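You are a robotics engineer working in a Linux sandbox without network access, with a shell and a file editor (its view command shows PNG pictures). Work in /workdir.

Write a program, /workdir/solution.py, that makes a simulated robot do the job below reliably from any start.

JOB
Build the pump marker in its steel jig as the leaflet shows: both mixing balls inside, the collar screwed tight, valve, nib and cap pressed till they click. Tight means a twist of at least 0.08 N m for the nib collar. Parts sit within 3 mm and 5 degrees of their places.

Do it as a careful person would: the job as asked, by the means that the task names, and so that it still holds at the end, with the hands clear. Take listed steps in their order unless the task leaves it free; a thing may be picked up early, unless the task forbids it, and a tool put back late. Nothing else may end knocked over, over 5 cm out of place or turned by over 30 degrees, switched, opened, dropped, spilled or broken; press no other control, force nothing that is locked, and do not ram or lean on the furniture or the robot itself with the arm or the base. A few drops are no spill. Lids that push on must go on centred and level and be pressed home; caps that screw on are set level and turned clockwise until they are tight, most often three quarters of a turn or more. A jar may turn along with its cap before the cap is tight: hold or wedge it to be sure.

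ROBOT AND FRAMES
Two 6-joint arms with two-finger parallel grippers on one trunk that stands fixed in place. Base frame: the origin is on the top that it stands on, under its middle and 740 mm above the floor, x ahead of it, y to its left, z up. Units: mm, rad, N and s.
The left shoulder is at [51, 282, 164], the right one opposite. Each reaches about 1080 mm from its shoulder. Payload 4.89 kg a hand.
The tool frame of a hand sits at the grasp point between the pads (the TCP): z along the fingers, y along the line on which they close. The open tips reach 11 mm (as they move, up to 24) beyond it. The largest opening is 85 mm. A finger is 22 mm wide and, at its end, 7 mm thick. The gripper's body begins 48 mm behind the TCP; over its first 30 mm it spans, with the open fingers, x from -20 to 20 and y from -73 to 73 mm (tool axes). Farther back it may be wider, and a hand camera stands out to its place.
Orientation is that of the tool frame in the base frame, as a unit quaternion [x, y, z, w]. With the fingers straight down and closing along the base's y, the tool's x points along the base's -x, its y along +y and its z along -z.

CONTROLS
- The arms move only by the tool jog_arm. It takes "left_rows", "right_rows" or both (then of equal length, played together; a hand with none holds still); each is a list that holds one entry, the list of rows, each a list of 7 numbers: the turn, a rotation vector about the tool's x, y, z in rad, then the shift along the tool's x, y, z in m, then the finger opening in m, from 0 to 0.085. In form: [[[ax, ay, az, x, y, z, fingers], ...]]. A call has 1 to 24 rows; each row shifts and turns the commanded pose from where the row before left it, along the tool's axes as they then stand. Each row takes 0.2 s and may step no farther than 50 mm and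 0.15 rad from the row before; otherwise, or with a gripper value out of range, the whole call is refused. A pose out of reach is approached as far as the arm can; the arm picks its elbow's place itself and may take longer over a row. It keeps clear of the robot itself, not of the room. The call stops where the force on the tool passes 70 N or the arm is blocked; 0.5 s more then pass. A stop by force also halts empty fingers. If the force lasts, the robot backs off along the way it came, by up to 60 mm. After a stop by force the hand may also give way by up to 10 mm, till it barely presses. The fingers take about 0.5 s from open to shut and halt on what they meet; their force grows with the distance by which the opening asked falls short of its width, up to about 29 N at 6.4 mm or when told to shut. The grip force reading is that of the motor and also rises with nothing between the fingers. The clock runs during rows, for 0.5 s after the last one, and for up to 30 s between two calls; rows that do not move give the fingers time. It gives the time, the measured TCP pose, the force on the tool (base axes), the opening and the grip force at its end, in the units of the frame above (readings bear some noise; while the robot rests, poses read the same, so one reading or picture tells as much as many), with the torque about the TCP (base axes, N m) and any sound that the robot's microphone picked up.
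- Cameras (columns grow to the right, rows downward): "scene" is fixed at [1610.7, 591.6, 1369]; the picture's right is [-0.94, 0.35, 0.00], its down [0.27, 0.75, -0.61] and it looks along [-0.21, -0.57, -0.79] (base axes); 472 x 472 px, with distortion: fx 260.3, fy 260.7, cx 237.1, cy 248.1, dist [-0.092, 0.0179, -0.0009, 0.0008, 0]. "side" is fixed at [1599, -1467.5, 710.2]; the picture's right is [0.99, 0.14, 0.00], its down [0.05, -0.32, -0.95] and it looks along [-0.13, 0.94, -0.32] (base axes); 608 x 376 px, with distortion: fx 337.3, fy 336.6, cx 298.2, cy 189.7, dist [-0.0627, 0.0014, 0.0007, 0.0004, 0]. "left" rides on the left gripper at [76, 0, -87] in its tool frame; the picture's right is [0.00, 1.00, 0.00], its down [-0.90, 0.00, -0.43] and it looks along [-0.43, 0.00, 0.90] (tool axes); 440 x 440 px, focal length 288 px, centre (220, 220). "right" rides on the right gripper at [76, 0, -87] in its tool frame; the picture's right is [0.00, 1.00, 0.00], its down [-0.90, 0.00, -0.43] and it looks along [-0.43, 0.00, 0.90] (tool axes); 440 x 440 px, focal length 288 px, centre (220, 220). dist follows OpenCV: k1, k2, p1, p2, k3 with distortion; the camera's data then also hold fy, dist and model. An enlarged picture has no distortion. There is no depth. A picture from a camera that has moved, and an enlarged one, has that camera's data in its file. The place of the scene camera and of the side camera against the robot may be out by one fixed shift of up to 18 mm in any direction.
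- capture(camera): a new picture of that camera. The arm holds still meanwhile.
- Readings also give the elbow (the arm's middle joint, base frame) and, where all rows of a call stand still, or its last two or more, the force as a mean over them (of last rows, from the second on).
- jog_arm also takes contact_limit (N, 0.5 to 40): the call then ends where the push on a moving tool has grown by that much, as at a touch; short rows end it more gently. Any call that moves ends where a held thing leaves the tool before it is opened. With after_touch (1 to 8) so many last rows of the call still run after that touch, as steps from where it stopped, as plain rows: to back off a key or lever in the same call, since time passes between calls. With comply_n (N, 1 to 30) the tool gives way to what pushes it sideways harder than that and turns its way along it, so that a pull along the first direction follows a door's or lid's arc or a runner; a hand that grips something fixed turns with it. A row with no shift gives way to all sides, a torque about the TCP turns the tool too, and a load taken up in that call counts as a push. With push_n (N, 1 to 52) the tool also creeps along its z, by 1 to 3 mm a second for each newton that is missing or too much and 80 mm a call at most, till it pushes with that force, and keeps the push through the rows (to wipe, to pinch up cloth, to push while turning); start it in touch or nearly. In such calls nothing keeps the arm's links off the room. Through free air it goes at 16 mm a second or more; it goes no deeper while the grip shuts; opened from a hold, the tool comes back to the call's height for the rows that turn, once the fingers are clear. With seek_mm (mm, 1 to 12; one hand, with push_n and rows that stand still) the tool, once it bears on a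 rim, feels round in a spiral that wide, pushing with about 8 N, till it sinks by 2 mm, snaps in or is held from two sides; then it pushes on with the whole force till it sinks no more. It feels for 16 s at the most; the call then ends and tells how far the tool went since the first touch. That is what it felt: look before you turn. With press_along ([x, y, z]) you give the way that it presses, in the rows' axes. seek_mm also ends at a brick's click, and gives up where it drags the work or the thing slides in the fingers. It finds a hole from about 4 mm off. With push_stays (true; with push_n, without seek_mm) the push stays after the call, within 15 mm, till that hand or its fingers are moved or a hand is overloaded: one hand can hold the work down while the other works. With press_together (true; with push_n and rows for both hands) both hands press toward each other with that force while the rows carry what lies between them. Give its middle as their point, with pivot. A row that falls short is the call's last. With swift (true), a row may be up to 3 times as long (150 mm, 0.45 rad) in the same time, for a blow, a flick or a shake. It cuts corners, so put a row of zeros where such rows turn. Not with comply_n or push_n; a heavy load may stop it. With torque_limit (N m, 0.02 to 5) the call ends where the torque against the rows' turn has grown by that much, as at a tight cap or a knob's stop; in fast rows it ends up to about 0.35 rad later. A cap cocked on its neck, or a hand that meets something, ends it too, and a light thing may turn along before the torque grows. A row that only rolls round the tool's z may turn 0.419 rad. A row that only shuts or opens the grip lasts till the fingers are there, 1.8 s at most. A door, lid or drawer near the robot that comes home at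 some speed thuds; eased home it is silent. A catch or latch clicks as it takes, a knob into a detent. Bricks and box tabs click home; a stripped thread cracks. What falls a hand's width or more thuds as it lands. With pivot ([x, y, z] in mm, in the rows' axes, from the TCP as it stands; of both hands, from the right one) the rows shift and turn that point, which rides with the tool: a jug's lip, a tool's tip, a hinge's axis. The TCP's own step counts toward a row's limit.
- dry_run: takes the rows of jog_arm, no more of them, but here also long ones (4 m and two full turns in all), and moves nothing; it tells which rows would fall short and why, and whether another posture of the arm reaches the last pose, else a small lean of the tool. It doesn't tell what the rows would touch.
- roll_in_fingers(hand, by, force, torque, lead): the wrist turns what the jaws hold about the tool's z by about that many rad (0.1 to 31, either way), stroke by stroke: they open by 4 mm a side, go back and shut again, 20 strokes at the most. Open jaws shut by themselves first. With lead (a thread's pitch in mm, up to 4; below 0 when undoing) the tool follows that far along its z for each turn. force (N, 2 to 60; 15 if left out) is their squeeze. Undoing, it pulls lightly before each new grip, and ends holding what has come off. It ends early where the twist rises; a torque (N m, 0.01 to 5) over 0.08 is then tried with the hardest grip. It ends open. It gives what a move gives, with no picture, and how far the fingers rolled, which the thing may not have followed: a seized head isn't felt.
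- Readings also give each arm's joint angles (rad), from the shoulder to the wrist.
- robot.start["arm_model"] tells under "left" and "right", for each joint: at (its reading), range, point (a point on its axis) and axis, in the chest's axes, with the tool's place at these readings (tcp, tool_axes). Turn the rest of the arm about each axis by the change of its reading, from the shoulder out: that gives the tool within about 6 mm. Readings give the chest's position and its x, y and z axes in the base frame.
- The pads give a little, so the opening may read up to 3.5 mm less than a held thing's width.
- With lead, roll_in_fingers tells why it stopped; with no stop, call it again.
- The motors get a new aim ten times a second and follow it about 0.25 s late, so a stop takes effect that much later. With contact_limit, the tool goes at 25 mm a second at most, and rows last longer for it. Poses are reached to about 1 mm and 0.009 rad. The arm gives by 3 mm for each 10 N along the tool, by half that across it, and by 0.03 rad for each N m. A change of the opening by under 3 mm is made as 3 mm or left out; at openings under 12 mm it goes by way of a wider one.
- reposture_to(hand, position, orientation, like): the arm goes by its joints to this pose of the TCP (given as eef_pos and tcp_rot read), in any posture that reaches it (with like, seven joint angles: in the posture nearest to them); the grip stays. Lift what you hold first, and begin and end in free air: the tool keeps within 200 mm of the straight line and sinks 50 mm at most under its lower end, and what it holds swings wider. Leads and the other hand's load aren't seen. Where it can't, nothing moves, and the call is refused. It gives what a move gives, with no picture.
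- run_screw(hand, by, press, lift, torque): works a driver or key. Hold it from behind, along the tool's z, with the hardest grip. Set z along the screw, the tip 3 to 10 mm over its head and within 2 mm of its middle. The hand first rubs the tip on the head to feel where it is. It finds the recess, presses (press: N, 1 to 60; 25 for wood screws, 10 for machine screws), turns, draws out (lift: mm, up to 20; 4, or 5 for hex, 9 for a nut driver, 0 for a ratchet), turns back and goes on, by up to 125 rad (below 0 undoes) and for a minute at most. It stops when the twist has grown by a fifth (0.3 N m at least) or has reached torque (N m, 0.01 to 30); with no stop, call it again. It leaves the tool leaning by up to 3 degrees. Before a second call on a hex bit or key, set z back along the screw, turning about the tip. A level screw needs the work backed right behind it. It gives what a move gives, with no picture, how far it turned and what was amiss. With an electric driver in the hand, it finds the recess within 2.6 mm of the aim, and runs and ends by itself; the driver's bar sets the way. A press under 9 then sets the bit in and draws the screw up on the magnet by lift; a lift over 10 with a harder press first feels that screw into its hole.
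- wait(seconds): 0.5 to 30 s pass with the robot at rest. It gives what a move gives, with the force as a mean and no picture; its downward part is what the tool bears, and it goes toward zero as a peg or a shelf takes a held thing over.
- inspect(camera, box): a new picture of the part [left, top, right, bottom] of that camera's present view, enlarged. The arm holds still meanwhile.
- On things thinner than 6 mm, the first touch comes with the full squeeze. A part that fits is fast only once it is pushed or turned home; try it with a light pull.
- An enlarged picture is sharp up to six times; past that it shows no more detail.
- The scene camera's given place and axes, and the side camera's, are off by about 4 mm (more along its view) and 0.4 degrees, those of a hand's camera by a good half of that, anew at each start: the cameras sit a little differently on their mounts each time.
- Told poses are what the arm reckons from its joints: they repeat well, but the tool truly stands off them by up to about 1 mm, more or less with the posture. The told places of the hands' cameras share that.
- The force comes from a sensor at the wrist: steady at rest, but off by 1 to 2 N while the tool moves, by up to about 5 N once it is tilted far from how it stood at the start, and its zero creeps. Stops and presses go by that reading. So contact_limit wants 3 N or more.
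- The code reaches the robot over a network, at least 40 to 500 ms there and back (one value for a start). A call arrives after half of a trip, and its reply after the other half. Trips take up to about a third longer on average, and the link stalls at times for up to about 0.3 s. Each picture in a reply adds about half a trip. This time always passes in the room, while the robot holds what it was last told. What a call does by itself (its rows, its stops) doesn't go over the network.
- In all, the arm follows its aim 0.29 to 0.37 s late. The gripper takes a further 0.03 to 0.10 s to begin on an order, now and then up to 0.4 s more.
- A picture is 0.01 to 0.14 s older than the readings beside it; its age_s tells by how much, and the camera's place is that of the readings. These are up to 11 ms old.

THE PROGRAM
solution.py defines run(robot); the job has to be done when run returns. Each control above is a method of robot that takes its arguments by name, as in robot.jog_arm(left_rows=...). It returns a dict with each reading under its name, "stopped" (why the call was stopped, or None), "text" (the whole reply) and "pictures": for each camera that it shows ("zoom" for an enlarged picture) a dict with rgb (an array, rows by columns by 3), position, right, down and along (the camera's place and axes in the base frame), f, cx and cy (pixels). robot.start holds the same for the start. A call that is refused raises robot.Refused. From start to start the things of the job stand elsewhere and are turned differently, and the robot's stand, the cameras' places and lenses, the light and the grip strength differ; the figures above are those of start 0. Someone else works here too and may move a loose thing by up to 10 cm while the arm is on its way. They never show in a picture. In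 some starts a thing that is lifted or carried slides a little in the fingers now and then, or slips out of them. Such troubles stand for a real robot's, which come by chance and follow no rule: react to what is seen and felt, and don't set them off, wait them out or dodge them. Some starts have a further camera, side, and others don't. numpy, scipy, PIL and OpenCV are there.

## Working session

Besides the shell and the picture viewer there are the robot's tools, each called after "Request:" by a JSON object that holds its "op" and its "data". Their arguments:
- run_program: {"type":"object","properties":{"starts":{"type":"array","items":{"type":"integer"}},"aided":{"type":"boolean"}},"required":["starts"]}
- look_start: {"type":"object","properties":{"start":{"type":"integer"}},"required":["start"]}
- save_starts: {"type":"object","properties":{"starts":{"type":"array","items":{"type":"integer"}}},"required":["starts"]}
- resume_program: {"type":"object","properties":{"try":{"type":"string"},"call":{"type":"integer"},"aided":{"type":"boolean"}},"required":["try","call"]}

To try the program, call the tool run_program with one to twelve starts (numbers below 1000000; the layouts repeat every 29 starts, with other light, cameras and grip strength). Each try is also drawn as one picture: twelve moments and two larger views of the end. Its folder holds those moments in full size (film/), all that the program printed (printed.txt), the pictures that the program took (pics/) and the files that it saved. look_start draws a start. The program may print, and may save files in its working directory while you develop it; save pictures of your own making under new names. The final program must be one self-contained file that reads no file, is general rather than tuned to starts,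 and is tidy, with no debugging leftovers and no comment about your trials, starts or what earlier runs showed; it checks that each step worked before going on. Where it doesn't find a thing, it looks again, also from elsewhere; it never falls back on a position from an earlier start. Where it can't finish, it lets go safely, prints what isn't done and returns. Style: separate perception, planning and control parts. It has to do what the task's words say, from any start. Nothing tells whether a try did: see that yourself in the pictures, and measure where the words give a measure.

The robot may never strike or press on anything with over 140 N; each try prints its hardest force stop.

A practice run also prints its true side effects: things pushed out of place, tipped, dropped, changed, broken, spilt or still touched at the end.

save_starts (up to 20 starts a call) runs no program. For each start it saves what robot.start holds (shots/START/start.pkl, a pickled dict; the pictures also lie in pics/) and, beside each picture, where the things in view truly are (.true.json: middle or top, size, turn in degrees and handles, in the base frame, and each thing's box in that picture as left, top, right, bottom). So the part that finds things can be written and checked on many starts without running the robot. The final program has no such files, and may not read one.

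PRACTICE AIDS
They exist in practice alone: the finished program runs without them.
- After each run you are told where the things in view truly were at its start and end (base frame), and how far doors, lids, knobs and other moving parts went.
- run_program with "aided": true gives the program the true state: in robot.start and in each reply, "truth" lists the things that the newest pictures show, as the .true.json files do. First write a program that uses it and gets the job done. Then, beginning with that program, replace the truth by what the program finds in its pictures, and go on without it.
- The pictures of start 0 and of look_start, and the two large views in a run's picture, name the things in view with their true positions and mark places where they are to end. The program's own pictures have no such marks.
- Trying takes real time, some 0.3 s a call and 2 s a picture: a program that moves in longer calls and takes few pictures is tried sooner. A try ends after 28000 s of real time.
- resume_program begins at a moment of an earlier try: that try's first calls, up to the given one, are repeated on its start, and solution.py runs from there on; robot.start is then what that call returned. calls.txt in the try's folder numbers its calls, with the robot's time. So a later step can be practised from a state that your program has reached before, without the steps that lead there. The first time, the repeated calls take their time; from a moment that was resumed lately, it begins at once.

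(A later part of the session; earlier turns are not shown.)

```bash
cd /workdir && grep -n -E "STEP|TROUBLE|!|take|lay" runs/060_start160/log.txt | cut -c1-260; grep -n -A200 "STEP cap" runs/060_start160/log.txt | cut -c1-330 | grep -v "^[0-9]*-      k" | head -50
```

```text
4:STEP barrel in the jig 47.1 64
7:  take barrel [480.02, 240.3, 93.61] [-0.0, 0.0, -1.0] [-0.98, 0.22, 0.0] 28.3 46.3 False
14:    ! stopped in row 4 (left hand): the held thing left the tool; the commanded pose is now the measured one [] [480.23, 240.62, 153.77] [-0.4, 0.2, -0.9] 0.0
15:TROUBLE the barrel slipped out of the fingers [('jig', [477.0, -107.0, 15.0], 0), ('barrel', [481.0, 240.0, 58.0], 0), ('ball', [433.0, 176.0, 14.0], 0), ('valve', [544.0, 102.0, 11.0], 74), ('collar', [398.0, 53.0, 23.0], 100), ('nib', [477.0, 295.0, 8.0],
19:  take barrel [479.88, 240.19, 93.61] [-0.0, 0.0, -1.0] [-0.98, 0.22, 0.0] 28.3 46.3 False
45:STEP first ball in the barrel 183.3 198
48:  take ball [432.12, 175.38, 35.0] [0.0, -0.0, -1.0] [-0.97, 0.26, -0.0] 12.0 30.0 False
77:STEP second ball in the barrel 247.4 261
80:  take ball [339.68, 349.68, 27.0] [-0.0, -0.0, -1.0] [-0.97, -0.26, 0.0] 12.0 30.0 False
99:    ! None ['heard: thud'] [476.2, -107.86, 130.23] [-0.4, 0.1, 0.6] 29.6
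103:STEP valve pressed in 315.1 329
106:  take valve [558.69, 104.84, 25.83] [-0.84, -0.17, -0.51] [-0.5, -0.1, 0.86] 24.2 42.2 False
124:    ! stopped in row 7 (left hand): the force on the tool changed by as much as was asked; the commanded pose now lies on the row's line, as far along as the tool got [] [477.82, -97.87, 133.34] [-0.1, 0.5, 0.3] 24.0
132:    ! stopped in row 8 (left hand): the force on the tool changed by as much as was asked; the commanded pose now lies on the row's line, as far along as the tool got [] [476.82, -107.03, 144.97] [-0.2, -0.2, 0.4] 0.0
139:    ! None ['heard: snap'] [476.72, -107.43, 139.27] [-0.2, 0.5, 10.1] 0.0
142:STEP collar screwed tight 396.8 430
145:  take collar [383.79, 41.48, 39.31] [0.31, 0.27, -0.91] [-0.68, -0.6, -0.41] 22.7 40.7 False
163:    ! stopped in row 16 (left hand): the force on the tool changed by as much as was asked; the commanded pose now lies on the row's line, as far along as the tool got [] [494.65, -100.76, 134.7] [-0.9, 1.6, -4.2] 22.0
172:    ! the twist at the wrist rose to the torque asked for [] [476.76, -107.48, 140.18] [-0.3, -0.2, -0.1] 34.4
186:STEP nib pressed in 559.3 668
189:  take nib [495.81, 279.75, 23.89] [-0.68, 0.54, -0.5] [-0.39, 0.31, 0.87] 16 34 False
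212:    ! stopped in row 13 (left hand): the force on the tool changed by as much as was asked; the commanded pose now lies on the row's line, as far along as the tool got [] [466.95, -93.87, 163.44] [0.6, 0.6, 1.8] 13.2
219:    ! stopped in row 8 (left hand): the force on the tool changed by as much as was asked; the commanded pose now lies on the row's line, as far along as the tool got [] [476.61, -107.46, 177.22] [-0.8, 0.3, 1.3] 0.0
225:    ! None ['heard: snap'] [476.31, -107.76, 175.72] [-0.5, 1.2, 14.8] 0.0
228:STEP cap pressed on 672.1 796
231:  take cap [460.15, 64.59, 36.7] [0.49, 0.07, -0.87] [-0.86, -0.12, -0.5] 30.8 48.8 False
239:    ! stopped in row 1 (left hand): the held thing left the tool; the commanded pose is now the measured one [] [459.9, 64.61, 99.51] [0.7, -1.4, 0.5] 0.0
240:TROUBLE the cap slipped out of the fingers [('jig', [477.0, -107.0, 15.0], 0), ('barrel', [477.0, -107.0, 56.0], 0), ('ball', [474.0, -104.0, 16.0], 39), ('valve', [477.0, -107.0, 104.0], 0), ('collar', [477.0, -107.0, 114.0], 0), ('nib', [477.0, -107.0, 1
251:  take cap [435.15, 68.73, 40.5] [0.61, -0.35, -0.71] [-0.61, 0.36, -0.71] 30.8 48.8 False
258:  lay [412.41, 311.12, 28.25] [-0.71, -0.0, -0.71]
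261:  take cap [399.55, 311.56, 32.06] [0.25, -0.0, -0.97] [-0.97, 0.0, -0.25] 30.8 48.8 False
269:    ! stopped in row 6 (left hand): the held thing left the tool; the commanded pose is now the measured one [] [439.67, 267.42, 106.82] [0.3, 0.0, 0.3] 0.0
270:TROUBLE the cap slipped out of the fingers [('jig', [477.0, -107.0, 15.0], 0), ('barrel', [477.0, -107.0, 56.0], 0), ('valve', [477.0, -107.0, 104.0], 0), ('collar', [477.0, -107.0, 114.0], 0), ('nib', [477.0, -107.0, 137.0], 0), ('cap', [512.0, 486.0, 16.
271:    ! None ['heard: thud, thud'] [436.27, 274.42, 166.12] [0.4, 0.0, -0.3] 0.0
282:TROUBLE the cap is not to be seen [('jig', [477.0, -107.0, 15.0], 0), ('barrel', [477.0, -107.0, 56.0], 0), ('valve', [477.0, -107.0, 104.0], 0), ('collar', [477.0, -107.0, 114.0], 0), ('nib', [477.0, -107.0, 137.0], 0), ('cap', [227.0, 581.0, -724.0], 90)
286:TROUBLE the cap is not to be seen [('jig', [477.0, -107.0, 15.0], 0), ('barrel', [477.0, -107.0, 56.0], 0), ('valve', [477.0, -107.0, 104.0], 0), ('collar', [477.0, -107.0, 114.0], 0), ('nib', [477.0, -107.0, 137.0], 0), ('cap', [227.0, 581.0, -724.0], 90)
290:TROUBLE the cap is not to be seen [('jig', [477.0, -107.0, 15.0], 0), ('barrel', [477.0, -107.0, 56.0], 0), ('valve', [477.0, -107.0, 104.0], 0), ('collar', [477.0, -107.0, 114.0], 0), ('nib', [477.0, -107.0, 137.0], 0), ('cap', [227.0, 581.0, -724.0], 90)
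228:STEP cap pressed on 672.1 796
229- close cap 3 [467.09, 65.26, 23.97] -> [467.63, 65.62, 23.21] [-0.99, -0.14, 0.01] 0.65 0.12
231-  take cap [460.15, 64.59, 36.7] [0.49, 0.07, -0.87] [-0.86, -0.12, -0.5] 30.8 48.8 False
232-   track [0.23, 0.01, 0.0] 0.62 0.65
234-   track [0.12, 0.12, 0.0] 0.63 0.65
236-   track [0.27, 0.06, 0.0] 0.62 0.65
238-  watch [-0.03, -0.19, -1.17] 0.04 0.48
239-    ! stopped in row 1 (left hand): the held thing left the tool; the commanded pose is now the measured one [] [459.9, 64.61, 99.51] [0.7, -1.4, 0.5] 0.0
240-TROUBLE the cap slipped out of the fingers [('jig', [477.0, -107.0, 15.0], 0), ('barrel', [477.0, -107.0, 56.0], 0), ('ball', [474.0, -104.0, 16.0], 39), ('valve', [477.0, -107.0, 104.0], 0), ('collar', [477.0, -107.0, 114.0], 0), ('nib', [477.0, -107.0, 137.0], 0), ('cap', [447.0, 63.0, 32.0], 180), ('board', [436.0, 147.0,
241-  refit [0.32, -0.03, 0.0] 0.52
242-  watch [2.25, -0.19, -2.94] 0.38 0.5
243-     fit cap [-0.73, 0.49, -0.83] [-0.4, -0.31, -0.0] off [-0.3, 0.15, 0.24] [-0.05, 0.21, -0.26] -0.0 [0.17, 0.11, 0.61, 0.5, 0.66, 0.44, 0.0, 0.0, 0.57, 0.51, 0.0, 0.0] -67 306
244-      others [(-18, [-1.0, -3.0, -13.0], 3), (-42, [3.0, 4.0, 0.0], 11), (-44, [-5.0, -0.0, 8.0], 6), (-50, [-1.0, -1.0, 4.0], 9)]
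245-     fit cap [-0.54, 0.09, -0.11] [0.55, -0.58, -0.06] off [-0.27, 0.17, 0.43] [-0.03, 0.04, 0.04] -0.0 [0.08, 0.16, 0.61, 0.46, 0.61, 0.49, 0.0, 0.0, 0.54, 0.54, 0.87, 0.88] -67 320
246-     fit cap [0.37, 0.52, 0.24] [0.04, -1.33, 0.27] off [-0.25, 0.13, 0.13] [-0.04, 0.23, -0.29] -0.0 [0.11, 0.06, 0.58, 0.5, 0.64, 0.44, 0.0, 0.0, 0.47, 0.46, 0.0, 0.0] -74 296
248- survey 9 [('board', [435.0, 146.0, 0.0], 0.91), ('leaflet', [282.0, -79.0, 0.0], 0.92), ('jig', [476.0, -107.0, 15.0], 0.0), ('barrel', [476.0, -107.0, 56.0], 0.54), ('valve', [476.0, -107.0, 104.0], 0.58), ('collar', [476.0, -107.0, 114.0], 0.55), ('nib', [476.0, -107.0, 137.0], 0.85), ('cap', [445.0, 62.0, 32.0], 0.6)]
249- close cap 3 [445.25, 62.47, 32.01] -> [445.96, 62.54, 32.39] [0.0, 0.0, -1.0] 0.61 0.07
251-  take cap [435.15, 68.73, 40.5] [0.61, -0.35, -0.71] [-0.61, 0.36, -0.71] 30.8 48.8 False
252-   track [0.19, -0.02, 0.0] 0.64 0.61
254-   track [0.02, -0.03, 0.0] 0.67 0.61
256-   track [0.37, 0.09, 0.0] 0.63 0.61
258-  lay [412.41, 311.12, 28.25] [-0.71, -0.0, -0.71]
259- close cap 3 [404.09, 311.62, 14.33] -> [403.45, 311.54, 15.52] [-1.0, 0.0, 0.01] 0.61 0.07
261-  take cap [399.55, 311.56, 32.06] [0.25, -0.0, -0.97] [-0.97, 0.0, -0.25] 30.8 48.8 False
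262-   track [-0.02, 0.23, 0.0] 0.65 0.61
264-   track [0.55, 0.05, 0.0] 0.66 0.61
266-   track [0.16, -0.06, 0.0] 0.66 0.61
268-  watch [0.04, -0.23, -0.48] 0.2 0.47
269-    ! stopped in row 6 (left hand): the held thing left the tool; the commanded pose is now the measured one [] [439.67, 267.42, 106.82] [0.3, 0.0, 0.3] 0.0
270-TROUBLE the cap slipped out of the fingers [('jig', [477.0, -107.0, 15.0], 0), ('barrel', [477.0, -107.0, 56.0], 0), ('valve', [477.0, -107.0, 104.0], 0), ('collar', [477.0, -107.0, 114.0], 0), ('nib', [477.0, -107.0, 137.0], 0), ('cap', [512.0, 486.0, 16.0], 90), ('board', [436.0, 147.0, 8.0], 0), ('label', [257.0, 445.0, -
271-    ! None ['heard: thud, thud'] [436.27, 274.42, 166.12] [0.4, 0.0, -0.3] 0.0
272-  refit [0.09, -0.19, 0.0] 0.51
273-  watch [2.49, -0.29, -2.96] 0.31 0.49
274-     fit cap [-0.2, 0.57, -0.95] [-0.45, -0.15, -0.0] off [0.1, 0.27, 0.2] [-0.02, 0.21, -0.26] -0.0 [0.15, 0.11, 0.62, 0.53, 0.65, 0.45, 0.0, 0.0, 0.54, 0.52, 0.0, 0.0] -72 297
275-      others [(-1, [-1.0, -1.0, -12.0], 7), (-42, [-0.0, 0.0, -3.0], 1), (-51, [4.0, 2.0, 1.0], 9), (-52, [3.0, 2.0, 2.0], 12)]
276-     fit cap [-0.4, 0.52, 0.93] [-0.69, -1.62, -0.25] off [0.09, 0.31, 0.52] [-0.01, -0.02, 0.09] -0.0 [0.12, 0.15, 0.63, 0.47, 0.59, 0.46, 0.0, 0.0, 0.54, 0.47, 0.86, 0.86] -63 297
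277-     fit cap [-0.16, 0.19, 1.16] [-0.12, -0.28, -0.0] off [0.12, 0.26, 0.14] [-0.02, 0.18, -0.24] -0.0 [0.14, 0.1, 0.63, 0.53, 0.66, 0.43, 0.0, 0.0, 0.55, 0.52, 0.0, 0.0] -75 301
279- survey 9 [('board', [435.0, 146.0, 0.0], 0.95), ('leaflet', [282.0, -79.0, 0.0], 0.91), ('jig', [476.0, -107.0, 15.0], 0.0), ('barrel', [476.0, -107.0, 56.0], 0.54), ('valve', [476.0, -107.0, 104.0], 0.58), ('collar', [476.0, -107.0, 114.0], 0.55), ('nib', [476.0, -107.0, 137.0], 0.85)]
280- survey 15 [('board', [435.0, 146.0, 0.0], 0.95), ('leaflet', [282.0, -79.0, 0.0], 0.92), ('jig', [476.0, -107.0, 15.0], 0.0), ('barrel', [476.0, -107.0, 56.0], 0.54), ('valve', [476.0, -107.0, 104.0], 0.58), ('collar', [476.0, -107.0, 114.0], 0.55), ('nib', [476.0, -107.0, 137.0], 0.85)]
281- survey 23 [('board', [435.0, 146.0, 0.0], 0.95), ('leaflet', [282.0, -80.0, 0.0], 0.93), ('jig', [476.0, -107.0, 15.0], 0.0), ('barrel', [476.0, -107.0, 56.0], 0.54), ('valve', [476.0, -107.0, 104.0], 0.58), ('collar', [476.0, -107.0, 114.0], 0.55), ('nib', [476.0, -107.0, 137.0], 0.85)]
282-TROUBLE the cap is not to be seen [('jig', [477.0, -107.0, 15.0], 0), ('barrel', [477.0, -107.0, 56.0], 0), ('valve', [477.0, -107.0, 104.0], 0), ('collar', [477.0, -107.0, 114.0], 0), ('nib', [477.0, -107.0, 137.0], 0), ('cap', [227.0, 581.0, -724.0], 90), ('leaflet', [189.0, -85.0, 133.0], 0)]
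283- survey 9 [('board', [435.0, 146.0, 0.0], 0.95), ('leaflet', [282.0, -80.0, 0.0], 0.91), ('jig', [476.0, -107.0, 15.0], 0.0), ('barrel', [476.0, -107.0, 56.0], 0.54), ('valve', [476.0, -107.0, 104.0], 0.58), ('collar', [476.0, -107.0, 114.0], 0.55), ('nib', [476.0, -107.0, 137.0], 0.85)]
284- survey 15 [('board', [435.0, 146.0, 0.0], 0.94), ('leaflet', [282.0, -79.0, 0.0], 0.92), ('jig', [476.0, -107.0, 15.0], 0.0), ('barrel', [476.0, -107.0, 56.0], 0.54), ('valve', [476.0, -107.0, 104.0], 0.58), ('collar', [476.0, -107.0, 114.0], 0.55), ('nib', [476.0, -107.0, 137.0], 0.85)]
285- survey 23 [('board', [435.0, 146.0, 0.0], 0.94), ('leaflet', [282.0, -80.0, 0.0], 0.93), ('jig', [476.0, -107.0, 15.0], 0.0), ('barrel', [476.0, -107.0, 56.0], 0.54), ('valve', [476.0, -107.0, 104.0], 0.58), ('collar', [476.0, -107.0, 114.0], 0.55), ('nib', [476.0, -107.0, 137.0], 0.85)]
286-TROUBLE the cap is not to be seen [('jig', [477.0, -107.0, 15.0], 0), ('barrel', [477.0, -107.0, 56.0], 0), ('valve', [477.0, -107.0, 104.0], 0), ('collar', [477.0, -107.0, 114.0], 0), ('nib', [477.0, -107.0, 137.0], 0), ('cap', [227.0, 581.0, -724.0], 90), ('leaflet', [189.0, -85.0, 133.0], 0)]
287- survey 9 [('board', [435.0, 146.0, 0.0], 0.95), ('leaflet', [282.0, -79.0, 0.0], 0.92), ('jig', [476.0, -107.0, 15.0], 0.0), ('barrel', [476.0, -107.0, 56.0], 0.54), ('valve', [476.0, -107.0, 104.0], 0.58), ('collar', [476.0, -107.0, 114.0], 0.55), ('nib', [476.0, -107.0, 137.0], 0.85)]
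288- survey 15 [('board', [435.0, 146.0, 0.0], 0.95), ('leaflet', [282.0, -80.0, 0.0], 0.93), ('jig', [476.0, -107.0, 15.0], 0.0), ('barrel', [476.0, -107.0, 56.0], 0.54), ('valve', [476.0, -107.0, 104.0], 0.58), ('collar', [476.0, -107.0, 114.0], 0.55), ('nib', [476.0, -107.0, 137.0], 0.85)]
289- survey 23 [('board', [435.0, 146.0, 0.0], 0.95), ('leaflet', [282.0, -80.0, 0.0], 0.93), ('jig', [476.0, -107.0, 15.0], 0.0), ('barrel', [476.0, -107.0, 56.0], 0.54), ('valve', [476.0, -107.0, 104.0], 0.58), ('collar', [476.0, -107.0, 114.0], 0.55), ('nib', [476.0, -107.0, 137.0], 0.85)]
290-TROUBLE the cap is not to be seen [('jig', [477.0, -107.0, 15.0], 0), ('barrel', [477.0, -107.0, 56.0], 0), ('valve', [477.0, -107.0, 104.0], 0), ('collar', [477.0, -107.0, 114.0], 0), ('nib', [477.0, -107.0, 137.0], 0), ('cap', [227.0, 581.0, -724.0], 90), ('leaflet', [189.0, -85.0, 133.0], 0)]
291-END 1128.0 1299
```

```bash
cd /workdir && cat > t20.py <<'E'
import glob,re,ast
for f in sorted(glob.glob('runs/0[3-6]*/log.txt')):
    L=open(f).read().splitlines()
    take=None
    for i,l in enumerate(L):
        if l.startswith('  take'): take=l
        if 'held thing left' in l:
            name=take.split()[1]
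            pos=re.findall(r'\[[-\d., ]+\]',l)
            nxt=[x for x in L[i:i+4] if x.startswith('TROUBLE')]
            t=re.findall(r"\('%s', (\[[^\]]*\]), (\d+)\)"%name,nxt[0]) if nxt else None
            later=[x for x in L[i:] if x.startswith('  take '+name)][:1]
            a=re.findall(r'\[[-\d., ]+\]',take)
            print(f[5:18],name,'grasp',a[0],a[1],'drop',pos[0],'row',re.findall(r'row (\d+)',l),'->',t,'next',re.findall(r'\[[-\d., ]+\]',later[0])[0] if later else None)
E
python3 t20.py
```

```text
034_start1/lo barrel grasp [441.94, 330.68, 93.57] [0.0, -0.0, -1.0] drop [461.5, 101.0, 151.8] row ['4'] -> None next None
035_start0/lo barrel grasp [492.5, 222.29, 93.59] [-0.0, 0.0, -1.0] drop [492.6, 222.1, 154.0] row ['4'] -> [('[495.0, 222.0, 58.0]', '0')] next [494.37, 222.15, 93.59]
035_start1/lo barrel grasp [441.89, 330.53, 93.59] [-0.0, -0.0, -1.0] drop [465.2, 209.9, 161.1] row ['9'] -> [('[463.0, 244.0, 58.0]', '0')] next [462.89, 243.34, 93.6]
035_start1/lo nib grasp [539.54, 343.61, 26.94] [0.0, -0.0, -1.0] drop [431.5, 269.6, 219.5] row ['14'] -> None next None
036_start0/lo barrel grasp [492.54, 222.44, 93.59] [-0.0, 0.0, -1.0] drop [492.3, 222.5, 153.5] row ['4'] -> [('[494.0, 223.0, 58.0]', '0')] next [492.63, 223.0, 93.59]
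036_start0/lo collar grasp [387.86, 111.3, 34.48] [-0.81, -0.09, -0.58] drop [421.1, 70.9, 166.1] row ['7'] -> [('[337.0, 89.0, 15.0]', '100')] next [337.6, 89.27, 26.47]
036_start1/lo barrel grasp [441.8, 330.81, 93.58] [-0.0, -0.0, -1.0] drop [464.9, 170.4, 159.3] row ['11'] -> [('[397.0, 172.0, 22.0]', '91')] next [380.55, 167.15, 36.71]
038_start20/l collar grasp [392.34, 199.73, 38.59] [-0.22, 0.6, -0.77] drop [392.6, 200.4, 99.2] row ['4'] -> [('[394.0, 216.0, 23.0]', '100')] next [399.62, 198.17, 39.23]
038_start26/l collar grasp [580.97, 130.2, 32.81] [0.4, -0.03, -0.91] drop [581.0, 129.8, 92.6] row ['4'] -> [('[577.0, 133.0, 18.0]', '85')] next [583.54, 132.99, 32.95]
038_start26/l collar grasp [583.54, 132.99, 32.95] [0.42, -0.03, -0.9] drop [572.6, 95.4, 181.9] row ['6'] -> [('[494.0, 133.0, 23.0]', '100')] next [493.71, 132.48, 38.59]
038_start27/l collar grasp [461.75, 172.96, 43.8] [-0.05, -0.0, -1.0] drop [462.3, 173.3, 104.9] row ['4'] -> [('[445.0, 172.0, 21.0]', '117')] next [455.5, 179.91, 44.24]
038_start27/l collar grasp [455.5, 179.91, 44.24] [0.4, -0.5, -0.77] drop [483.3, 35.1, 132.7] row ['16'] -> [('[430.0, 47.0, 23.0]', '0')] next [429.04, 45.67, 44.01]
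047_start16/l collar grasp [622.9, 231.8, 38.41] [-0.34, -0.18, -0.92] drop [563.0, 122.6, 106.3] row ['11'] -> [('[523.0, 176.0, 31.0]', '180')] next [534.94, 172.72, 54.89]
047_start16/l collar grasp [577.68, 286.14, 26.5] [-0.81, 0.0, -0.58] drop [579.9, 87.1, 120.5] row ['18'] -> [('[546.0, 75.0, 23.0]', '100')] next [542.59, 71.95, 41.24]
047_start16/l collar grasp [542.59, 71.95, 41.24] [-0.52, 0.43, -0.74] drop [521.4, 6.8, 148.2] row ['15'] -> [('[499.0, 72.0, 31.0]', '180')] next [509.17, 66.77, 54.92]Traceback (most recent call last):
  File "/workdir/t20.py", line 8, in <module>
    name=take.split()[1]
         ^^^^^^^^^^
AttributeError: 'NoneType' object has no attribute 'split'
```

```bash
cd /workdir && cat src/40_arm.py src/45_grasp.py src/47_regrasp.py src/48_looks.py
```

```text
# ======================================================================================================
# Planning
# ======================================================================================================

ARM_ORIGIN = np.array([60.0, 420.0, 163.8])
UPPER_ARM, FOREARM, WRIST_ASIDE, WRIST_LINK, WRIST_TO_TCP = 425.0, 392.0, 134.0, 100.0, 242.2
JOINT_RANGES = np.array([(-2.967, 2.967), (-1.658, 1.955), (0.035, 2.862), (-1.152, 4.765), (-2.967, 2.967),
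                         (-3.054, 3.054)])
SHOULDER_RADIUS = 60.0
ARM_GAP = 5.0
HAND_HULL = np.concatenate([box_points(low, high, 40.0) for low, high in finger_boxes(85) + BODY_BOXES])


def joints_for(pose):
    """The left arm's joint angles for a pose of its tool, or None where it is out of easy reach."""
    x, z = pose[:3, 0], pose[:3, 2]
    wrist = pose[:3, 3] - WRIST_TO_TCP * z - ARM_ORIGIN
    span = math.hypot(wrist[0], wrist[1])
    if span < 1.5 * WRIST_ASIDE:
        return None
    swing = bearing(wrist) + math.asin(WRIST_ASIDE / span)
    out, side = heading(swing), heading(swing + math.pi / 2)
    link = unit(np.cross(z, side))
    ahead, above = (wrist - WRIST_LINK * link) @ out, (wrist - WRIST_LINK * link)[2]
    cosine = (ahead ** 2 + above ** 2 - UPPER_ARM ** 2 - FOREARM ** 2) / (2 * UPPER_ARM * FOREARM)
    if abs(cosine) > 0.96 or abs(z @ side) > 0.95:
        return None
    elbow = math.acos(cosine)
    shoulder = math.atan2(ahead, above) - math.atan2(FOREARM * math.sin(elbow), UPPER_ARM + FOREARM * cosine)
    joints = np.array([-swing, shoulder, elbow, shoulder + elbow + math.atan2(link[2], link @ out),
                       math.pi / 2 + math.asin(z @ side), math.atan2(np.cross(link, x) @ z, -link @ x)])
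    return joints if np.all((joints > JOINT_RANGES[:, 0] + 0.1) & (joints < JOINT_RANGES[:, 1] - 0.1)) else None


def posture(joints):
    """The tool's pose at these joint angles, and the arm's links from the upper arm on, as (end, end, radius)."""
    out, side = heading(-joints[0]), heading(math.pi / 2 - joints[0])
    bend, pitch = joints[1] + joints[2], joints[3] - joints[1] - joints[2]
    elbow = ARM_ORIGIN + UPPER_ARM * (math.sin(joints[1]) * out + math.cos(joints[1]) * UP)
    first = elbow + FOREARM * (math.sin(bend) * out + math.cos(bend) * UP)
    link = math.cos(pitch) * out + math.sin(pitch) * UP
    z = math.sin(joints[4]) * np.cross(side, link) - math.cos(joints[4]) * side
    x = turn(-z * joints[5]) @ -link
    second = first - WRIST_ASIDE * side
    wrist = second + WRIST_LINK * link
    links = [(ARM_ORIGIN - 138 * side, elbow - 138 * side, 46), (elbow, first, 42), (first, second, 44),
             (second - 20 * link, wrist, 44), (wrist - 20 * z, wrist + 90 * z, 44)]
    return frame(np.column_stack([x, np.cross(z, x), z]), wrist + WRIST_TO_TCP * z), links


def balls_along(links):
    """Centres and radii of balls that cover the links."""
    return join((centres, np.full(len(centres), radius)) for a, b, radius in links
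                for centres in [np.linspace(a, b, 2 + int(np.linalg.norm(b - a) / 28))])


def self_room(pose, links):
    """How much farther than the robot insists on the hand stays from its own arm's foot, shoulder and long links."""
    (shoulder, upper_end, _), (elbow, fore_end, _) = links[:2]
    zones = [(ARM_ORIGIN * [1, 1, 0], ARM_ORIGIN, 87), (ARM_ORIGIN, shoulder, 85), (shoulder, upper_end, 85),
             (elbow, fore_end, 57)]
    hull = carry(pose, HAND_HULL)
    return min(segment_distance(hull, a, b).min() - radius for a, b, radius in zones)


@functools.lru_cache(maxsize=None)
def hand_points(opening):
    """Points on the hand (tool frame), each with the room that it wants beyond that of the fingertips."""
    fingers = [(box_points(low, high, 3.0 if high[2] > 0 else 6.0)) for low, high in finger_boxes(opening)]
    body = [box_points(low, high, 12.0) for low, high in BODY_BOXES]
    points = np.concatenate(fingers + body)
    return points, np.clip(0.1 * (tip_depth(opening) - 10 - points[:, 2]), 0, 8)


class World:
    """What is known of the things on the bench. The stack is the jig with the parts that sit on it."""

    NEAR = 40.0
    RACK_FROM_BOARD = np.array([-125.0, 355.0, 260.0])

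    def __init__(self):
        self.things = []
        self.stack = []
        self.failed_grasps = []

    def one(self, shape):
        return next((thing for thing in self.things if thing.shape is shape), None)

    def loose(self, shape):
        return [thing for thing in self.things if thing.shape is shape and thing not in self.stack]

    def forget(self, thing):
        self.things = [kept for kept in self.things if kept is not thing]
        self.stack = [kept for kept in self.stack if kept is not thing]

    def solids(self, but=None):
        return [thing for thing in self.things if isinstance(thing.shape, Shape) and thing is not but]

    def stack_top(self):
        return max(thing.top[2] for thing in self.stack)

    def move_stack(self, jig_pose):
        change = jig_pose @ inverse(self.stack[0].pose)
        for thing in self.stack:
            thing.pose = change @ thing.pose

    def failures_near(self, pose):
        """The extra cost of a grasp that is like others that have failed."""
        return sum(2.0 for failed in self.failed_grasps if apart(failed, pose)[0] < 15 and apart(failed, pose)[1] < 0.3)

    def without(self, thing):
        other = copy.copy(self)
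        other.forget(thing)
        return other

    def distance(self, points, ignore=()):
        """How far each point is from the bench and the things on it (at most NEAR)."""
        nearest = np.minimum(points[..., 2], self.NEAR)
        for thing in self.things:
            if thing not in ignore:
                near = np.abs(points - thing.position).max(axis=-1) < thing.shape.reach + self.NEAR
                if near.any():
                    nearest[near] = np.minimum(nearest[near], thing.distance(points[near]))
        return nearest

    def arm_room(self, joints):
        """How far the arm's links stay from the bench, the things, its own hand and the rack of prints on the left."""
        pose, links = posture(joints)
        centres, radii = balls_along(links)
        nearest = centres[:, 2]
        for thing in self.things:
            nearest = np.minimum(nearest, thing.distance(centres))
        if self.one(BOARD) is not None:
            x, y, z = (centres - self.one(BOARD).position - self.RACK_FROM_BOARD).T
            nearest = np.minimum(nearest, np.maximum(np.maximum((np.abs(x) - y) / math.sqrt(2), -y), -z))
        return float(min((nearest - radii).min(), self_room(pose, links)))

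    def brushes_leaflet(self, pose):
        """Whether the bulge of the arm's shoulder comes to touch the leaflet at this pose of the tool."""
        joints, leaflet = joints_for(pose), self.one(LEAFLET)
        if joints is None or leaflet is None:
            return False
        shoulder = posture(joints)[1][0][0]
        return bool(leaflet.distance(shoulder) < SHOULDER_RADIUS + ARM_GAP)

    def room(self, pose, opening, ignore=(), load=None):
        """The least gap round the hand and its load (points in the tool's frame); negative if the arm lacks room."""
        joints = joints_for(pose)
        spare = -math.inf if joints is None else self.arm_room(joints) - ARM_GAP
        if spare < 0:
            return spare
        points, wanted = hand_points(round(opening))
        gap = (self.distance(carry(pose, points), ignore) - wanted).min()
        return float(gap if load is None else min(gap, self.distance(carry(pose, load), ignore).min()))


OVER_THE_BENCH = downward((520, 120, 330))


def sweep(start, goal):
    """Poses from start to goal, evenly through the joint angles."""
    first, last = joints_for(start), joints_for(goal)
    if first is None or last is None:
        return None
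    count = 1 + int(max(np.abs(last - first).max() / 0.11, apart(start, goal)[0] / 35))
    return [posture(first + (last - first) * k / count)[0] for k in range(1, count)] + [goal]


def straight(start, goal, step=15.0):
    distance, angle = apart(start, goal)
    count = 1 + int(max(distance / step, angle / 0.1))
    return [between(start, goal, k / count) for k in range(1, count + 1)]


def winding_route(start, goal, free):
    """A way for where the plain ones fail: from both ends, trees of joint angles grow at random till they meet."""
    random = np.random.default_rng(0)
    trees = [[[joints_for(pose)]] for pose in (start, goal)]
    if any(tree[0][0] is None for tree in trees):
        return None

    def grow(tree, target):
        path = min(tree, key=lambda path: np.linalg.norm(path[-1] - target))
        for joints in np.linspace(path[-1], target, 2 + int(np.abs(target - path[-1]).max() / 0.03))[1:]:
            if not free(posture(joints)[0]):
                break
            path = path + [joints]
            tree.append(path)
        return path

    for side in (0, 1) * 200:
        near = grow(trees[side], random.normal(trees[side][random.integers(len(trees[side]))][-1], 0.1))
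        far = grow(trees[1 - side], near[-1])
        if np.allclose(near[-1], far[-1]):
            return [posture(joints)[0] for joints in (far + near[::-1] if side else near + far[::-1])]
    return None


def plan_route(world, start, goal, opening, load=None):
    """Poses that lead from start to goal, over the things where they are in the way; None if there are none."""
    def room(pose):
        return world.room(pose, opening, load=load)

    at_start, at_goal = room(start) - 0.5, room(goal) - 0.5

    def free(pose, wanted=8.0):
        return room(pose) >= min(wanted, at_start + 0.15 * apart(start, pose)[0], at_goal + 0.15 * apart(goal, pose)[0])

    for wanted, by, level in itertools.product((25.0, 8.0), ([], [OVER_THE_BENCH]), (0, 90, 150, 210, 270, 340)):
        leave, arrive = (raised(pose, max(level - pose[2, 3], 0)) for pose in (start, goal))
        legs = [sweep(a, b) for a, b in zip([leave] + by, by + [arrive])]
        if (all(legs) and all(free(pose, wanted) for leg in legs for pose in leg)
                and min(map(room, straight(start, leave))) >= min(at_start, 3)
                and min(map(room, straight(arrive, goal))) >= min(at_goal, 3)):
            return [leave] + [pose for leg in legs for pose in leg] + [goal]
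    return winding_route(start, goal, free)


def viewpoint(point, distance, yaw, slant):
    """A tool pose whose camera sees the point, clear of the fingers, from `slant` off the vertical."""
    inner = min(slant, 0.3)
    pose = downward((0, 0, 0), yaw) @ frame(turn([0, inner - slant, 0]))
    eye = CAMERA_MOUNT[:3, 3] + distance * np.array([-math.sin(inner), 0, math.cos(inner)])
    return shift(*(point - carry(pose, eye))) @ pose


PARKED = downward((411.0, -321.0, 470.0), 1.4)


def watching(point):
    """Where the right hand stays to watch the point between its open fingers; its upper arm stays well back."""
    way = point - PARKED[:3, 3]
    eye_height = point[2] + (math.hypot(way[0], way[1]) + CAMERA_MOUNT[0, 3]) / math.tan(0.8)
    return downward((*PARKED[:2, 3], max(eye_height + CAMERA_MOUNT[2, 3], 280.0)), bearing(way))


LEAST_GAP = 1.0
LEAST_PLAY = 7.0
APPROACH = 90.0
LIFT = 60.0
CRAMPED_APPROACH = 22.0


@dataclass
class Goal:
    """Where a part is to come to rest, and from how far above that it may be let go."""
    pose: np.ndarray
    early: float = 0.0


@dataclass
class Move:
    """A pose of the tool at which it takes or leaves a part, and how far the fingers are open there.

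    The hand comes in along its fingers and lifts the part straight up. Where it is cramped, it comes in from
    close by and leaves the same way.
    """
    pose: np.ndarray
    opening: float
    width: float
    cost: float = 0.0
    cramped: bool = False

    def way_in(self):
        return [self.pose @ shift(z=-back) for back in ((CRAMPED_APPROACH, 0) if self.cramped else (APPROACH, 25, 0))]

    def way_out(self):
        return self.way_in()[0] if self.cramped else raised(self.pose, LIFT)


@functools.lru_cache(maxsize=None)
def grips_at(shape, slant):
    """Ways to hold a shape with the fingers closing along its y axis and pointing `slant` off its -z axis.

    Gives the tool's axes in the shape's frame and, for each of its holds, the width, the places of the TCP and
    what each costs: the longer and the farther inside the pads the line of contact is, the less.
    """
    along = np.array([-math.sin(slant), 0, -math.cos(slant)])
    axes = np.column_stack([np.cross([0, 1, 0], along), [0, 1, 0], along])
    step = max(1.0, shape.length / 24)
    tips = np.stack(np.meshgrid(np.arange(-16, 10, 1.0), [0.0], np.arange(-8, shape.length + 10, step)), -1).reshape(-1, 3)

    def inside(points, pad_tips):
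        local = (points[None] - pad_tips[:, None]) @ axes
        return np.minimum(np.minimum(-local[..., 2], PAD_LENGTH + local[..., 2]), PAD_HALF_WIDTH - np.abs(local[..., 0]))

    grips = []
    for low, high, radius in shape.holds:
        heights = np.arange(low + 0.25, high, 0.5)
        depth = inside(np.outer(heights, UP), tips)
        tips_here, depth = tips[depth.max(axis=1) > 2.2], depth[depth.max(axis=1) > 2.2]
        places = tips_here - shape.foot - along * tip_depth(2 * radius)
        skin = (shape.skin(10.0)[0][None] - places[:, None]) @ axes
        good = np.min([box_distance(skin, *box).min(axis=1) for box in BODY_BOXES[:1] + finger_boxes(2 * radius)[3::4]], axis=0) > 4
        for bottom, top, wider, _ in shape.bands:
            if wider > radius + 0.1:
                half = math.sqrt(wider ** 2 - radius ** 2) + (6 if shape.six_sided else 0)
                good &= inside(box_points((-half, 0, bottom), (half, 0, top), 1.5), tips_here).max(axis=1) < -0.8
        touching = depth > 0.7
        middle = touching @ heights / touching.sum(axis=1)
        off_centre = np.abs((np.outer(middle, UP) - tips_here) @ axes[:, 0])
        costs = (-0.12 * np.minimum(0.5 * touching.sum(axis=1), 16) - 0.5 * np.minimum(depth.max(axis=1), 5)
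                 + 0.01 * np.abs(middle - shape.length / 2) + 0.03 * off_centre)
        grips.append((2 * radius, places[good], costs[good]))
    return axes, grips


@functools.lru_cache(maxsize=None)
def fingertip_points(width):
    """A few points on the fingertips (tool frame), both shut on this width and opened just enough to let go."""
    points = []
    for opening in (width, width + LEAST_PLAY):
        tip = tip_depth(opening)
        points += [(x, side * (opening / 2 + out), tip - back) for side in (-1, 1) for out in (0, 7)
                   for x, back in ((-11, 0), (-5.5, 0), (0, 0), (5.5, 0), (11, 0), (-11, 7), (11, 7))]
    return np.array(points)


def fingertip_gaps(world, axes, places, width, ignore=()):
    """The gap round the fingertips for many places of the TCP at once."""
    return world.distance(places[:, None] + fingertip_points(width) @ axes.T, ignore).min(axis=1)


def awkwardness(world, pose):
    """What a pose of the tool costs for its tilt and the arm's posture; None where the arm can't take it."""
    joints = joints_for(pose)
    if joints is None or world.arm_room(joints) < ARM_GAP:
        return None
    return (0.8 * angle_between(pose[:3, 2], -UP) ** 2 + 6 * pose[2, 1] ** 2 + 1.5 * math.cos(joints[4]) ** 2
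            + 0.1 * abs(joints[5]) + 0.5 * max(-pose[2, 0], 0) + 4 * world.brushes_leaflet(pose))


def widest_opening(world, poses, width, ignore=()):
    """The widest useful opening that leaves room at all of these poses, or None."""
    def room(opening):
        return min(world.room(pose, opening, ignore) for pose in poses)

    least = room(width + LEAST_PLAY)
    if least < LEAST_GAP:
        return None
    return next((width + play for play in (18, 12) if room(width + play) >= min(least, 4) - 0.2), width + LEAST_PLAY)


def plan_release(world, shape, held, width, goals, ignore=(), extra_cost=lambda pose: 0.0):
    """The handiest Move that leaves a held part (its pose in the tool's frame) at one of the goals, or None."""
    spins = np.arange(6) * math.pi / 3 if shape.six_sided else np.arange(24) * math.pi / 12 - bearing(inverse(held)[:3, 1])
    options = [(cost + extra_cost(pose), pose, goal.early)
               for goal in goals for angle in spins for pose in [goal.pose @ spin(angle) @ inverse(held)]
               if pose[2, 2] < 0.2 for cost in [awkwardness(world, pose)] if cost is not None]
    for cost, pose, early in sorted(options, key=lambda option: option[0])[:8]:
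        for height in np.arange(0, early + 0.1, 1.0):
            at = raised(pose, height)
            if world.room(at, width, ignore) >= LEAST_GAP:
                ways = [at, raised(at, 15), raised(at, 45), at @ shift(z=-20), at @ shift(z=-50)]
                opening = widest_opening(world, ways, width, ignore)
                if opening is not None:
                    return Move(at, opening, width, cost)
    return None


def grasps_across(world, part, goals):
    """Yields (cost, kind, tool pose, width) for the best few grasps by the part's walls from each direction."""
    shape, others = part.shape, [part]
    uppermost = bearing(part.pose[2, :3]) if abs(part.axis[2]) < 0.99 else 0.0
    for slant in np.radians(np.arange(0, 181, 15)):
        axes, grips = grips_at(shape, slant)
        for width, places, costs in grips:
            late = np.full(len(places), np.inf)
            for goal, angle in [(goal, angle) for goal in goals for angle in (0, math.pi)]:
                end = goal.pose @ spin(angle)
                if (end[:3, :3] @ axes)[2, 2] < 0.1:
                    for height in np.linspace(goal.early, 0, 4):
                        gaps = fingertip_gaps(world, end[:3, :3] @ axes, carry(raised(end, height), places), width, others)
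                        cost = 0.3 * height + 0.8 * angle_between((end[:3, :3] @ axes)[:, 2], -UP) ** 2
                        late = np.where(gaps >= LEAST_GAP + 0.3, np.minimum(late, cost + 0.3 * np.maximum(3 - gaps, 0)), late)
            places, costs = places[np.isfinite(late)], (costs + late)[np.isfinite(late)]
            for angle in uppermost + np.arange(24) * math.pi / 12 if len(places) else ():
                start = part.pose @ spin(angle)
                turned = start[:3, :3] @ axes
                if turned[2, 2] > -0.45 or abs(turned[2, 1]) > 0.55:
                    continue
                gaps = fingertip_gaps(world, turned, carry(start, places), width, others)
                total = np.where(gaps >= LEAST_GAP + 0.3, costs + 0.4 * np.maximum(2.5 - gaps, 0), np.inf)
                for k in [k for k in np.argsort(total)[:3] if np.isfinite(total[k])]:
                    for camera_under in (False, True):
                        pose = frame(turned, carry(start, places[k])) @ spin(math.pi * camera_under)
                        extra = awkwardness(world, pose)
                        if extra is not None:
                            view = 0.8 * math.sin(slant) * camera_under
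                            yield total[k] + extra + view, (slant, camera_under, width), pose, width


def grasps_lengthwise(world, part):
    """Yields (cost, kind, tool pose, width) for grasps of a short, lying part by its two ends."""
    shape = part.shape
    if shape is BALL or shape.length > 60 or abs(part.axis[2]) > 0.55:
        return
    down = unit(np.cross(part.axis, np.cross(part.axis, UP)))
    for lean, side, depth, aside in itertools.product((0, -0.3, 0.3), (1, -1), (5.5, 4, 2.5), (0, -3, 3, -6, 6)):
        along, across = turn(part.axis * lean) @ down, side * part.axis
        pose = frame(np.column_stack([np.cross(across, along), across, along]), part.position)
        pose = pose @ shift(aside, 0, depth - tip_depth(shape.length))
        extra = awkwardness(world, pose)
        if extra is not None:
            yield extra + 0.2 * abs(aside) - 0.4 * depth, (lean, side), pose, shape.length


def plan_grasp(world, part, goals, lengthwise=False, cramped=False):
    """The best Move that takes the part so that it can be left at one of the goals, or None."""
    options = grasps_lengthwise(world, part) if lengthwise else grasps_across(world, part, goals)
    found, tried = [], collections.Counter()
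    for cost, kind, pose, width in sorted(((cost + world.failures_near(pose), kind, pose, width)
                                           for cost, kind, pose, width in options), key=lambda option: option[0]):
        if len(found) >= 20 or any(cost > move.cost for move in found):
            break
        if tried[kind] >= 4 or world.room(pose, width, [part]) < LEAST_GAP:
            continue
        move = Move(pose, width, width, cost, cramped)
        start, end = move.way_in()[0], move.way_out()
        move.opening = widest_opening(world, [between(pose, start, share) for share in (0, 0.1, 0.22, 0.45, 0.7, 1)], width)
        if move.opening is None or min(world.room(between(pose, end, share), width, [part]) for share in (0.17, 0.5, 1)) < LEAST_GAP:
            continue
        if cramped and plan_route(world, OVER_THE_BENCH, start, move.opening) is None:
            continue
        release = plan_release(world, part.shape, inverse(pose) @ part.pose, width, goals, [part])
        tried[kind] += 1
        if release is not None:
            aside = world.room(raised(pose, 5), width + LEAST_PLAY, [part])
            move.cost += release.cost - 0.8 * angle_between(release.pose[:3, 2], -UP) ** 2 + 0.3 * max(6 - aside, 0)
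            found.append(move)
    return min(found, key=lambda move: move.cost, default=None)


def teeters(part, board):
    """Whether a part lies so near the board's edge that it may roll off, and far, once the board is stirred."""
    if part.shape not in (NIB, CAP) or abs(part.axis[2]) > 0.1 or part.position[2] < part.shape.radius + BOARD_TOP / 2:
        return False
    rolled = part.position + np.outer((-7, 7), np.cross(part.axis, UP))
    return not ground_level(board, rolled).all()


def free_spots(world):
    """Two level places on or round the board, the roomier first."""
    board = world.one(BOARD)
    x, y = np.meshgrid(np.arange(-60, 106, 15.0), np.arange(-240, 181, 15.0))
    spots = np.c_[x.ravel(), y.ravel(), np.zeros(x.size)] + board.position
    spots[:, 2] = ground_level(board, spots)
    room = 1.3 * np.abs(box_distance(carry(inverse(board.pose), spots)[:, :2], BOARD.corners[0, :2], BOARD.corners[2, :2]))
    for thing in world.things:
        if thing is not board:
            tall = thing.shape is LEAFLET or thing.position[2] > 45
            room = np.minimum(room, thing.distance(spots + 10 * UP) * (0.55 if tall else 1))
    room = np.minimum(room, 85) - 0.06 * np.linalg.norm(spots - board.position - [20, -20, 0], axis=1)
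    room -= [30 * world.brushes_leaflet(downward(spot + [0, 30, 0])) for spot in spots]
    first, *others = spots[np.argsort(-room)]
    return first, next(spot for spot in others if np.linalg.norm(spot - first) > 60)


def rests_at(shape, spot, tilts):
    """Goals that put a shape down at this spot at these tilts, pointing in various directions."""
    return [Goal(frame(rotation, spot - UP * (shape.skin(1.5)[0] @ rotation.T)[:, 2].min()), 2.0)
            for tilt in tilts for towards in np.radians([0, -90, 180, 90, -45, -135, 45, 135])
            for rotation in [tipped(tilt, towards)]]


def plan_regrasp(world, part, goals, cramped=False):
    """A grasp and a place to lay the part down, from where it can best be taken to the goals; None if there is none."""
    shape, without_it = part.shape, world.without(part)
    lying = [tilt for tilt in shape.rests if math.sin(tilt) > 0.5]
    spots = free_spots(without_it)
    handy = (rest for spot in spots for rest in rests_at(shape, spot, lying[:1])
             if plan_grasp(without_it, Thing(shape, rest.pose), goals) is not None)
    for rest in itertools.chain(handy, rests_at(shape, spots[0], lying[::-1])):
        grasp = plan_grasp(world, part, [rest], False, cramped) or plan_grasp(world, part, [rest], True, cramped)
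        if grasp is not None:
            return grasp, rest
    return None


def plan_fetch(world, part, goal):
    """How to take a part to the goal: a grasp, and where to lay it down first if need be. None if there is no way."""
    for cramped in (False, True):
        grasp = plan_grasp(world, part, [goal], cramped=cramped)
        if grasp is not None:
            return grasp, None
        regrasp = None if part.shape is BALL else plan_regrasp(world, part, [goal], cramped)
        if regrasp is not None:
            return regrasp
    return None


def plan_set_down(world, load, width):
    """A Move that puts a held part down somewhere free: as it can rest, or else as it hangs with the fingers down."""
    spots = free_spots(world)
    for spot, early in itertools.product(spots, (2.0, 12.0)):
        goals = [replace(goal, early=early) for goal in rests_at(load.shape, spot, load.shape.rests)]
        release = plan_release(world, load.shape, load.pose, width, goals)
        if release is not None:
            return release
    lowest = max(carry(load.pose, load.shape.coarse_skin)[:, 2].max(), tip_depth(width) + 3)
    return Move(downward(spots[0] + UP * lowest), width + 12, width)


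def close_views(world, thing, slants):
    """Poses of the tool from which the camera sees a thing closely, one for each slant if there is room.

    Slants count from the vertical, along the thing's axis, one way or the other by their sign.
    """
    ahead = bearing(thing.axis) if abs(thing.axis[2]) < 0.95 else math.pi / 2
    poses = []
    for slant in slants:
        options = []
        for yaw, farther in itertools.product(np.arange(-11, 13) * math.pi / 12, (0, 90)):
            pose = viewpoint(thing.position, 230 + thing.shape.reach + farther, yaw, abs(slant))
            cost = awkwardness(world, pose)
            if cost is not None:
                aside = abs(wrap(yaw - ahead - math.pi * (slant < 0))) if slant else 0.0
                options.append((0.3 * cost + aside + farther / 150, pose))
        for _, pose in sorted(options, key=lambda option: option[0]):
            line = np.linspace(thing.position, carry(pose, CAMERA_MOUNT[:3, 3]), 40)[3:]
            if world.distance(line, world.stack if thing in world.stack else [thing]).min() > 4 and world.room(pose, 85) > 15:
                poses.append(pose)
                break
    return poses


def blindness(world, pose, load, width):
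    """What a pose of the tool costs because the two cameras then make out the foot of its load badly."""
    near, far = (carry(hand, CAMERA_MOUNT[:3, 3]) for hand in (pose, world.one(OTHER_HAND).pose))
    part = Thing(load.shape, pose @ load.pose)
    skin = carry(part.pose, part.shape.coarse_skin)
    low = skin[skin[:, 2] < part.foot[2] + 12]
    limbs = balls_along(posture(joints_for(pose))[1])
    hidden = [hand_hides(pose, width, far - gap * UP, points) | limbs_hide(*limbs, far - gap * UP, points)
              for points, gap in itertools.product((low, low - 25 * UP), (25, 55))]
    return 4 * np.mean(hidden) + 2 * max(abs(unit(near - part.foot) @ unit(far - part.foot)) - 0.6, 0)


def upright_pose(world, tips, opening):
    """A pose of the tool with its fingers straight down and their tips at this point."""
    for yaw in (-0.7, 0.0, -1.4, 0.7):
        pose = downward(tips + UP * tip_depth(opening), yaw)
        if world.room(pose, opening, world.stack) > 10:
            return pose
    return None


HALVES = [(0, 10, 230, 240), (210, 10, 440, 240)]
SURVEY_ROUNDS = [
    [(downward((x, y, 350)), HALVES) for x, y in ((430, 230), (600, 230), (600, -20), (430, -20))]
    + [(downward((480, -30, 380), 0.05 - math.pi), [None])],
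    [(downward((430, y, 400), yaw), HALVES) for yaw, y in ((-1.57, -20), (-1.57, 230), (1.57, 230))],
    [(viewpoint(np.array([x, y, 0.0]), 480, yaw, slant), HALVES) for x, y, yaw, slant in (
        (560, 500, 1.7, 0.6), (300, 450, 2.2, 0.65), (330, 100, 2.8, 0.5), (330, -200, -2.2, 0.5), (600, -300, -1.4, 0.6))],
]
```

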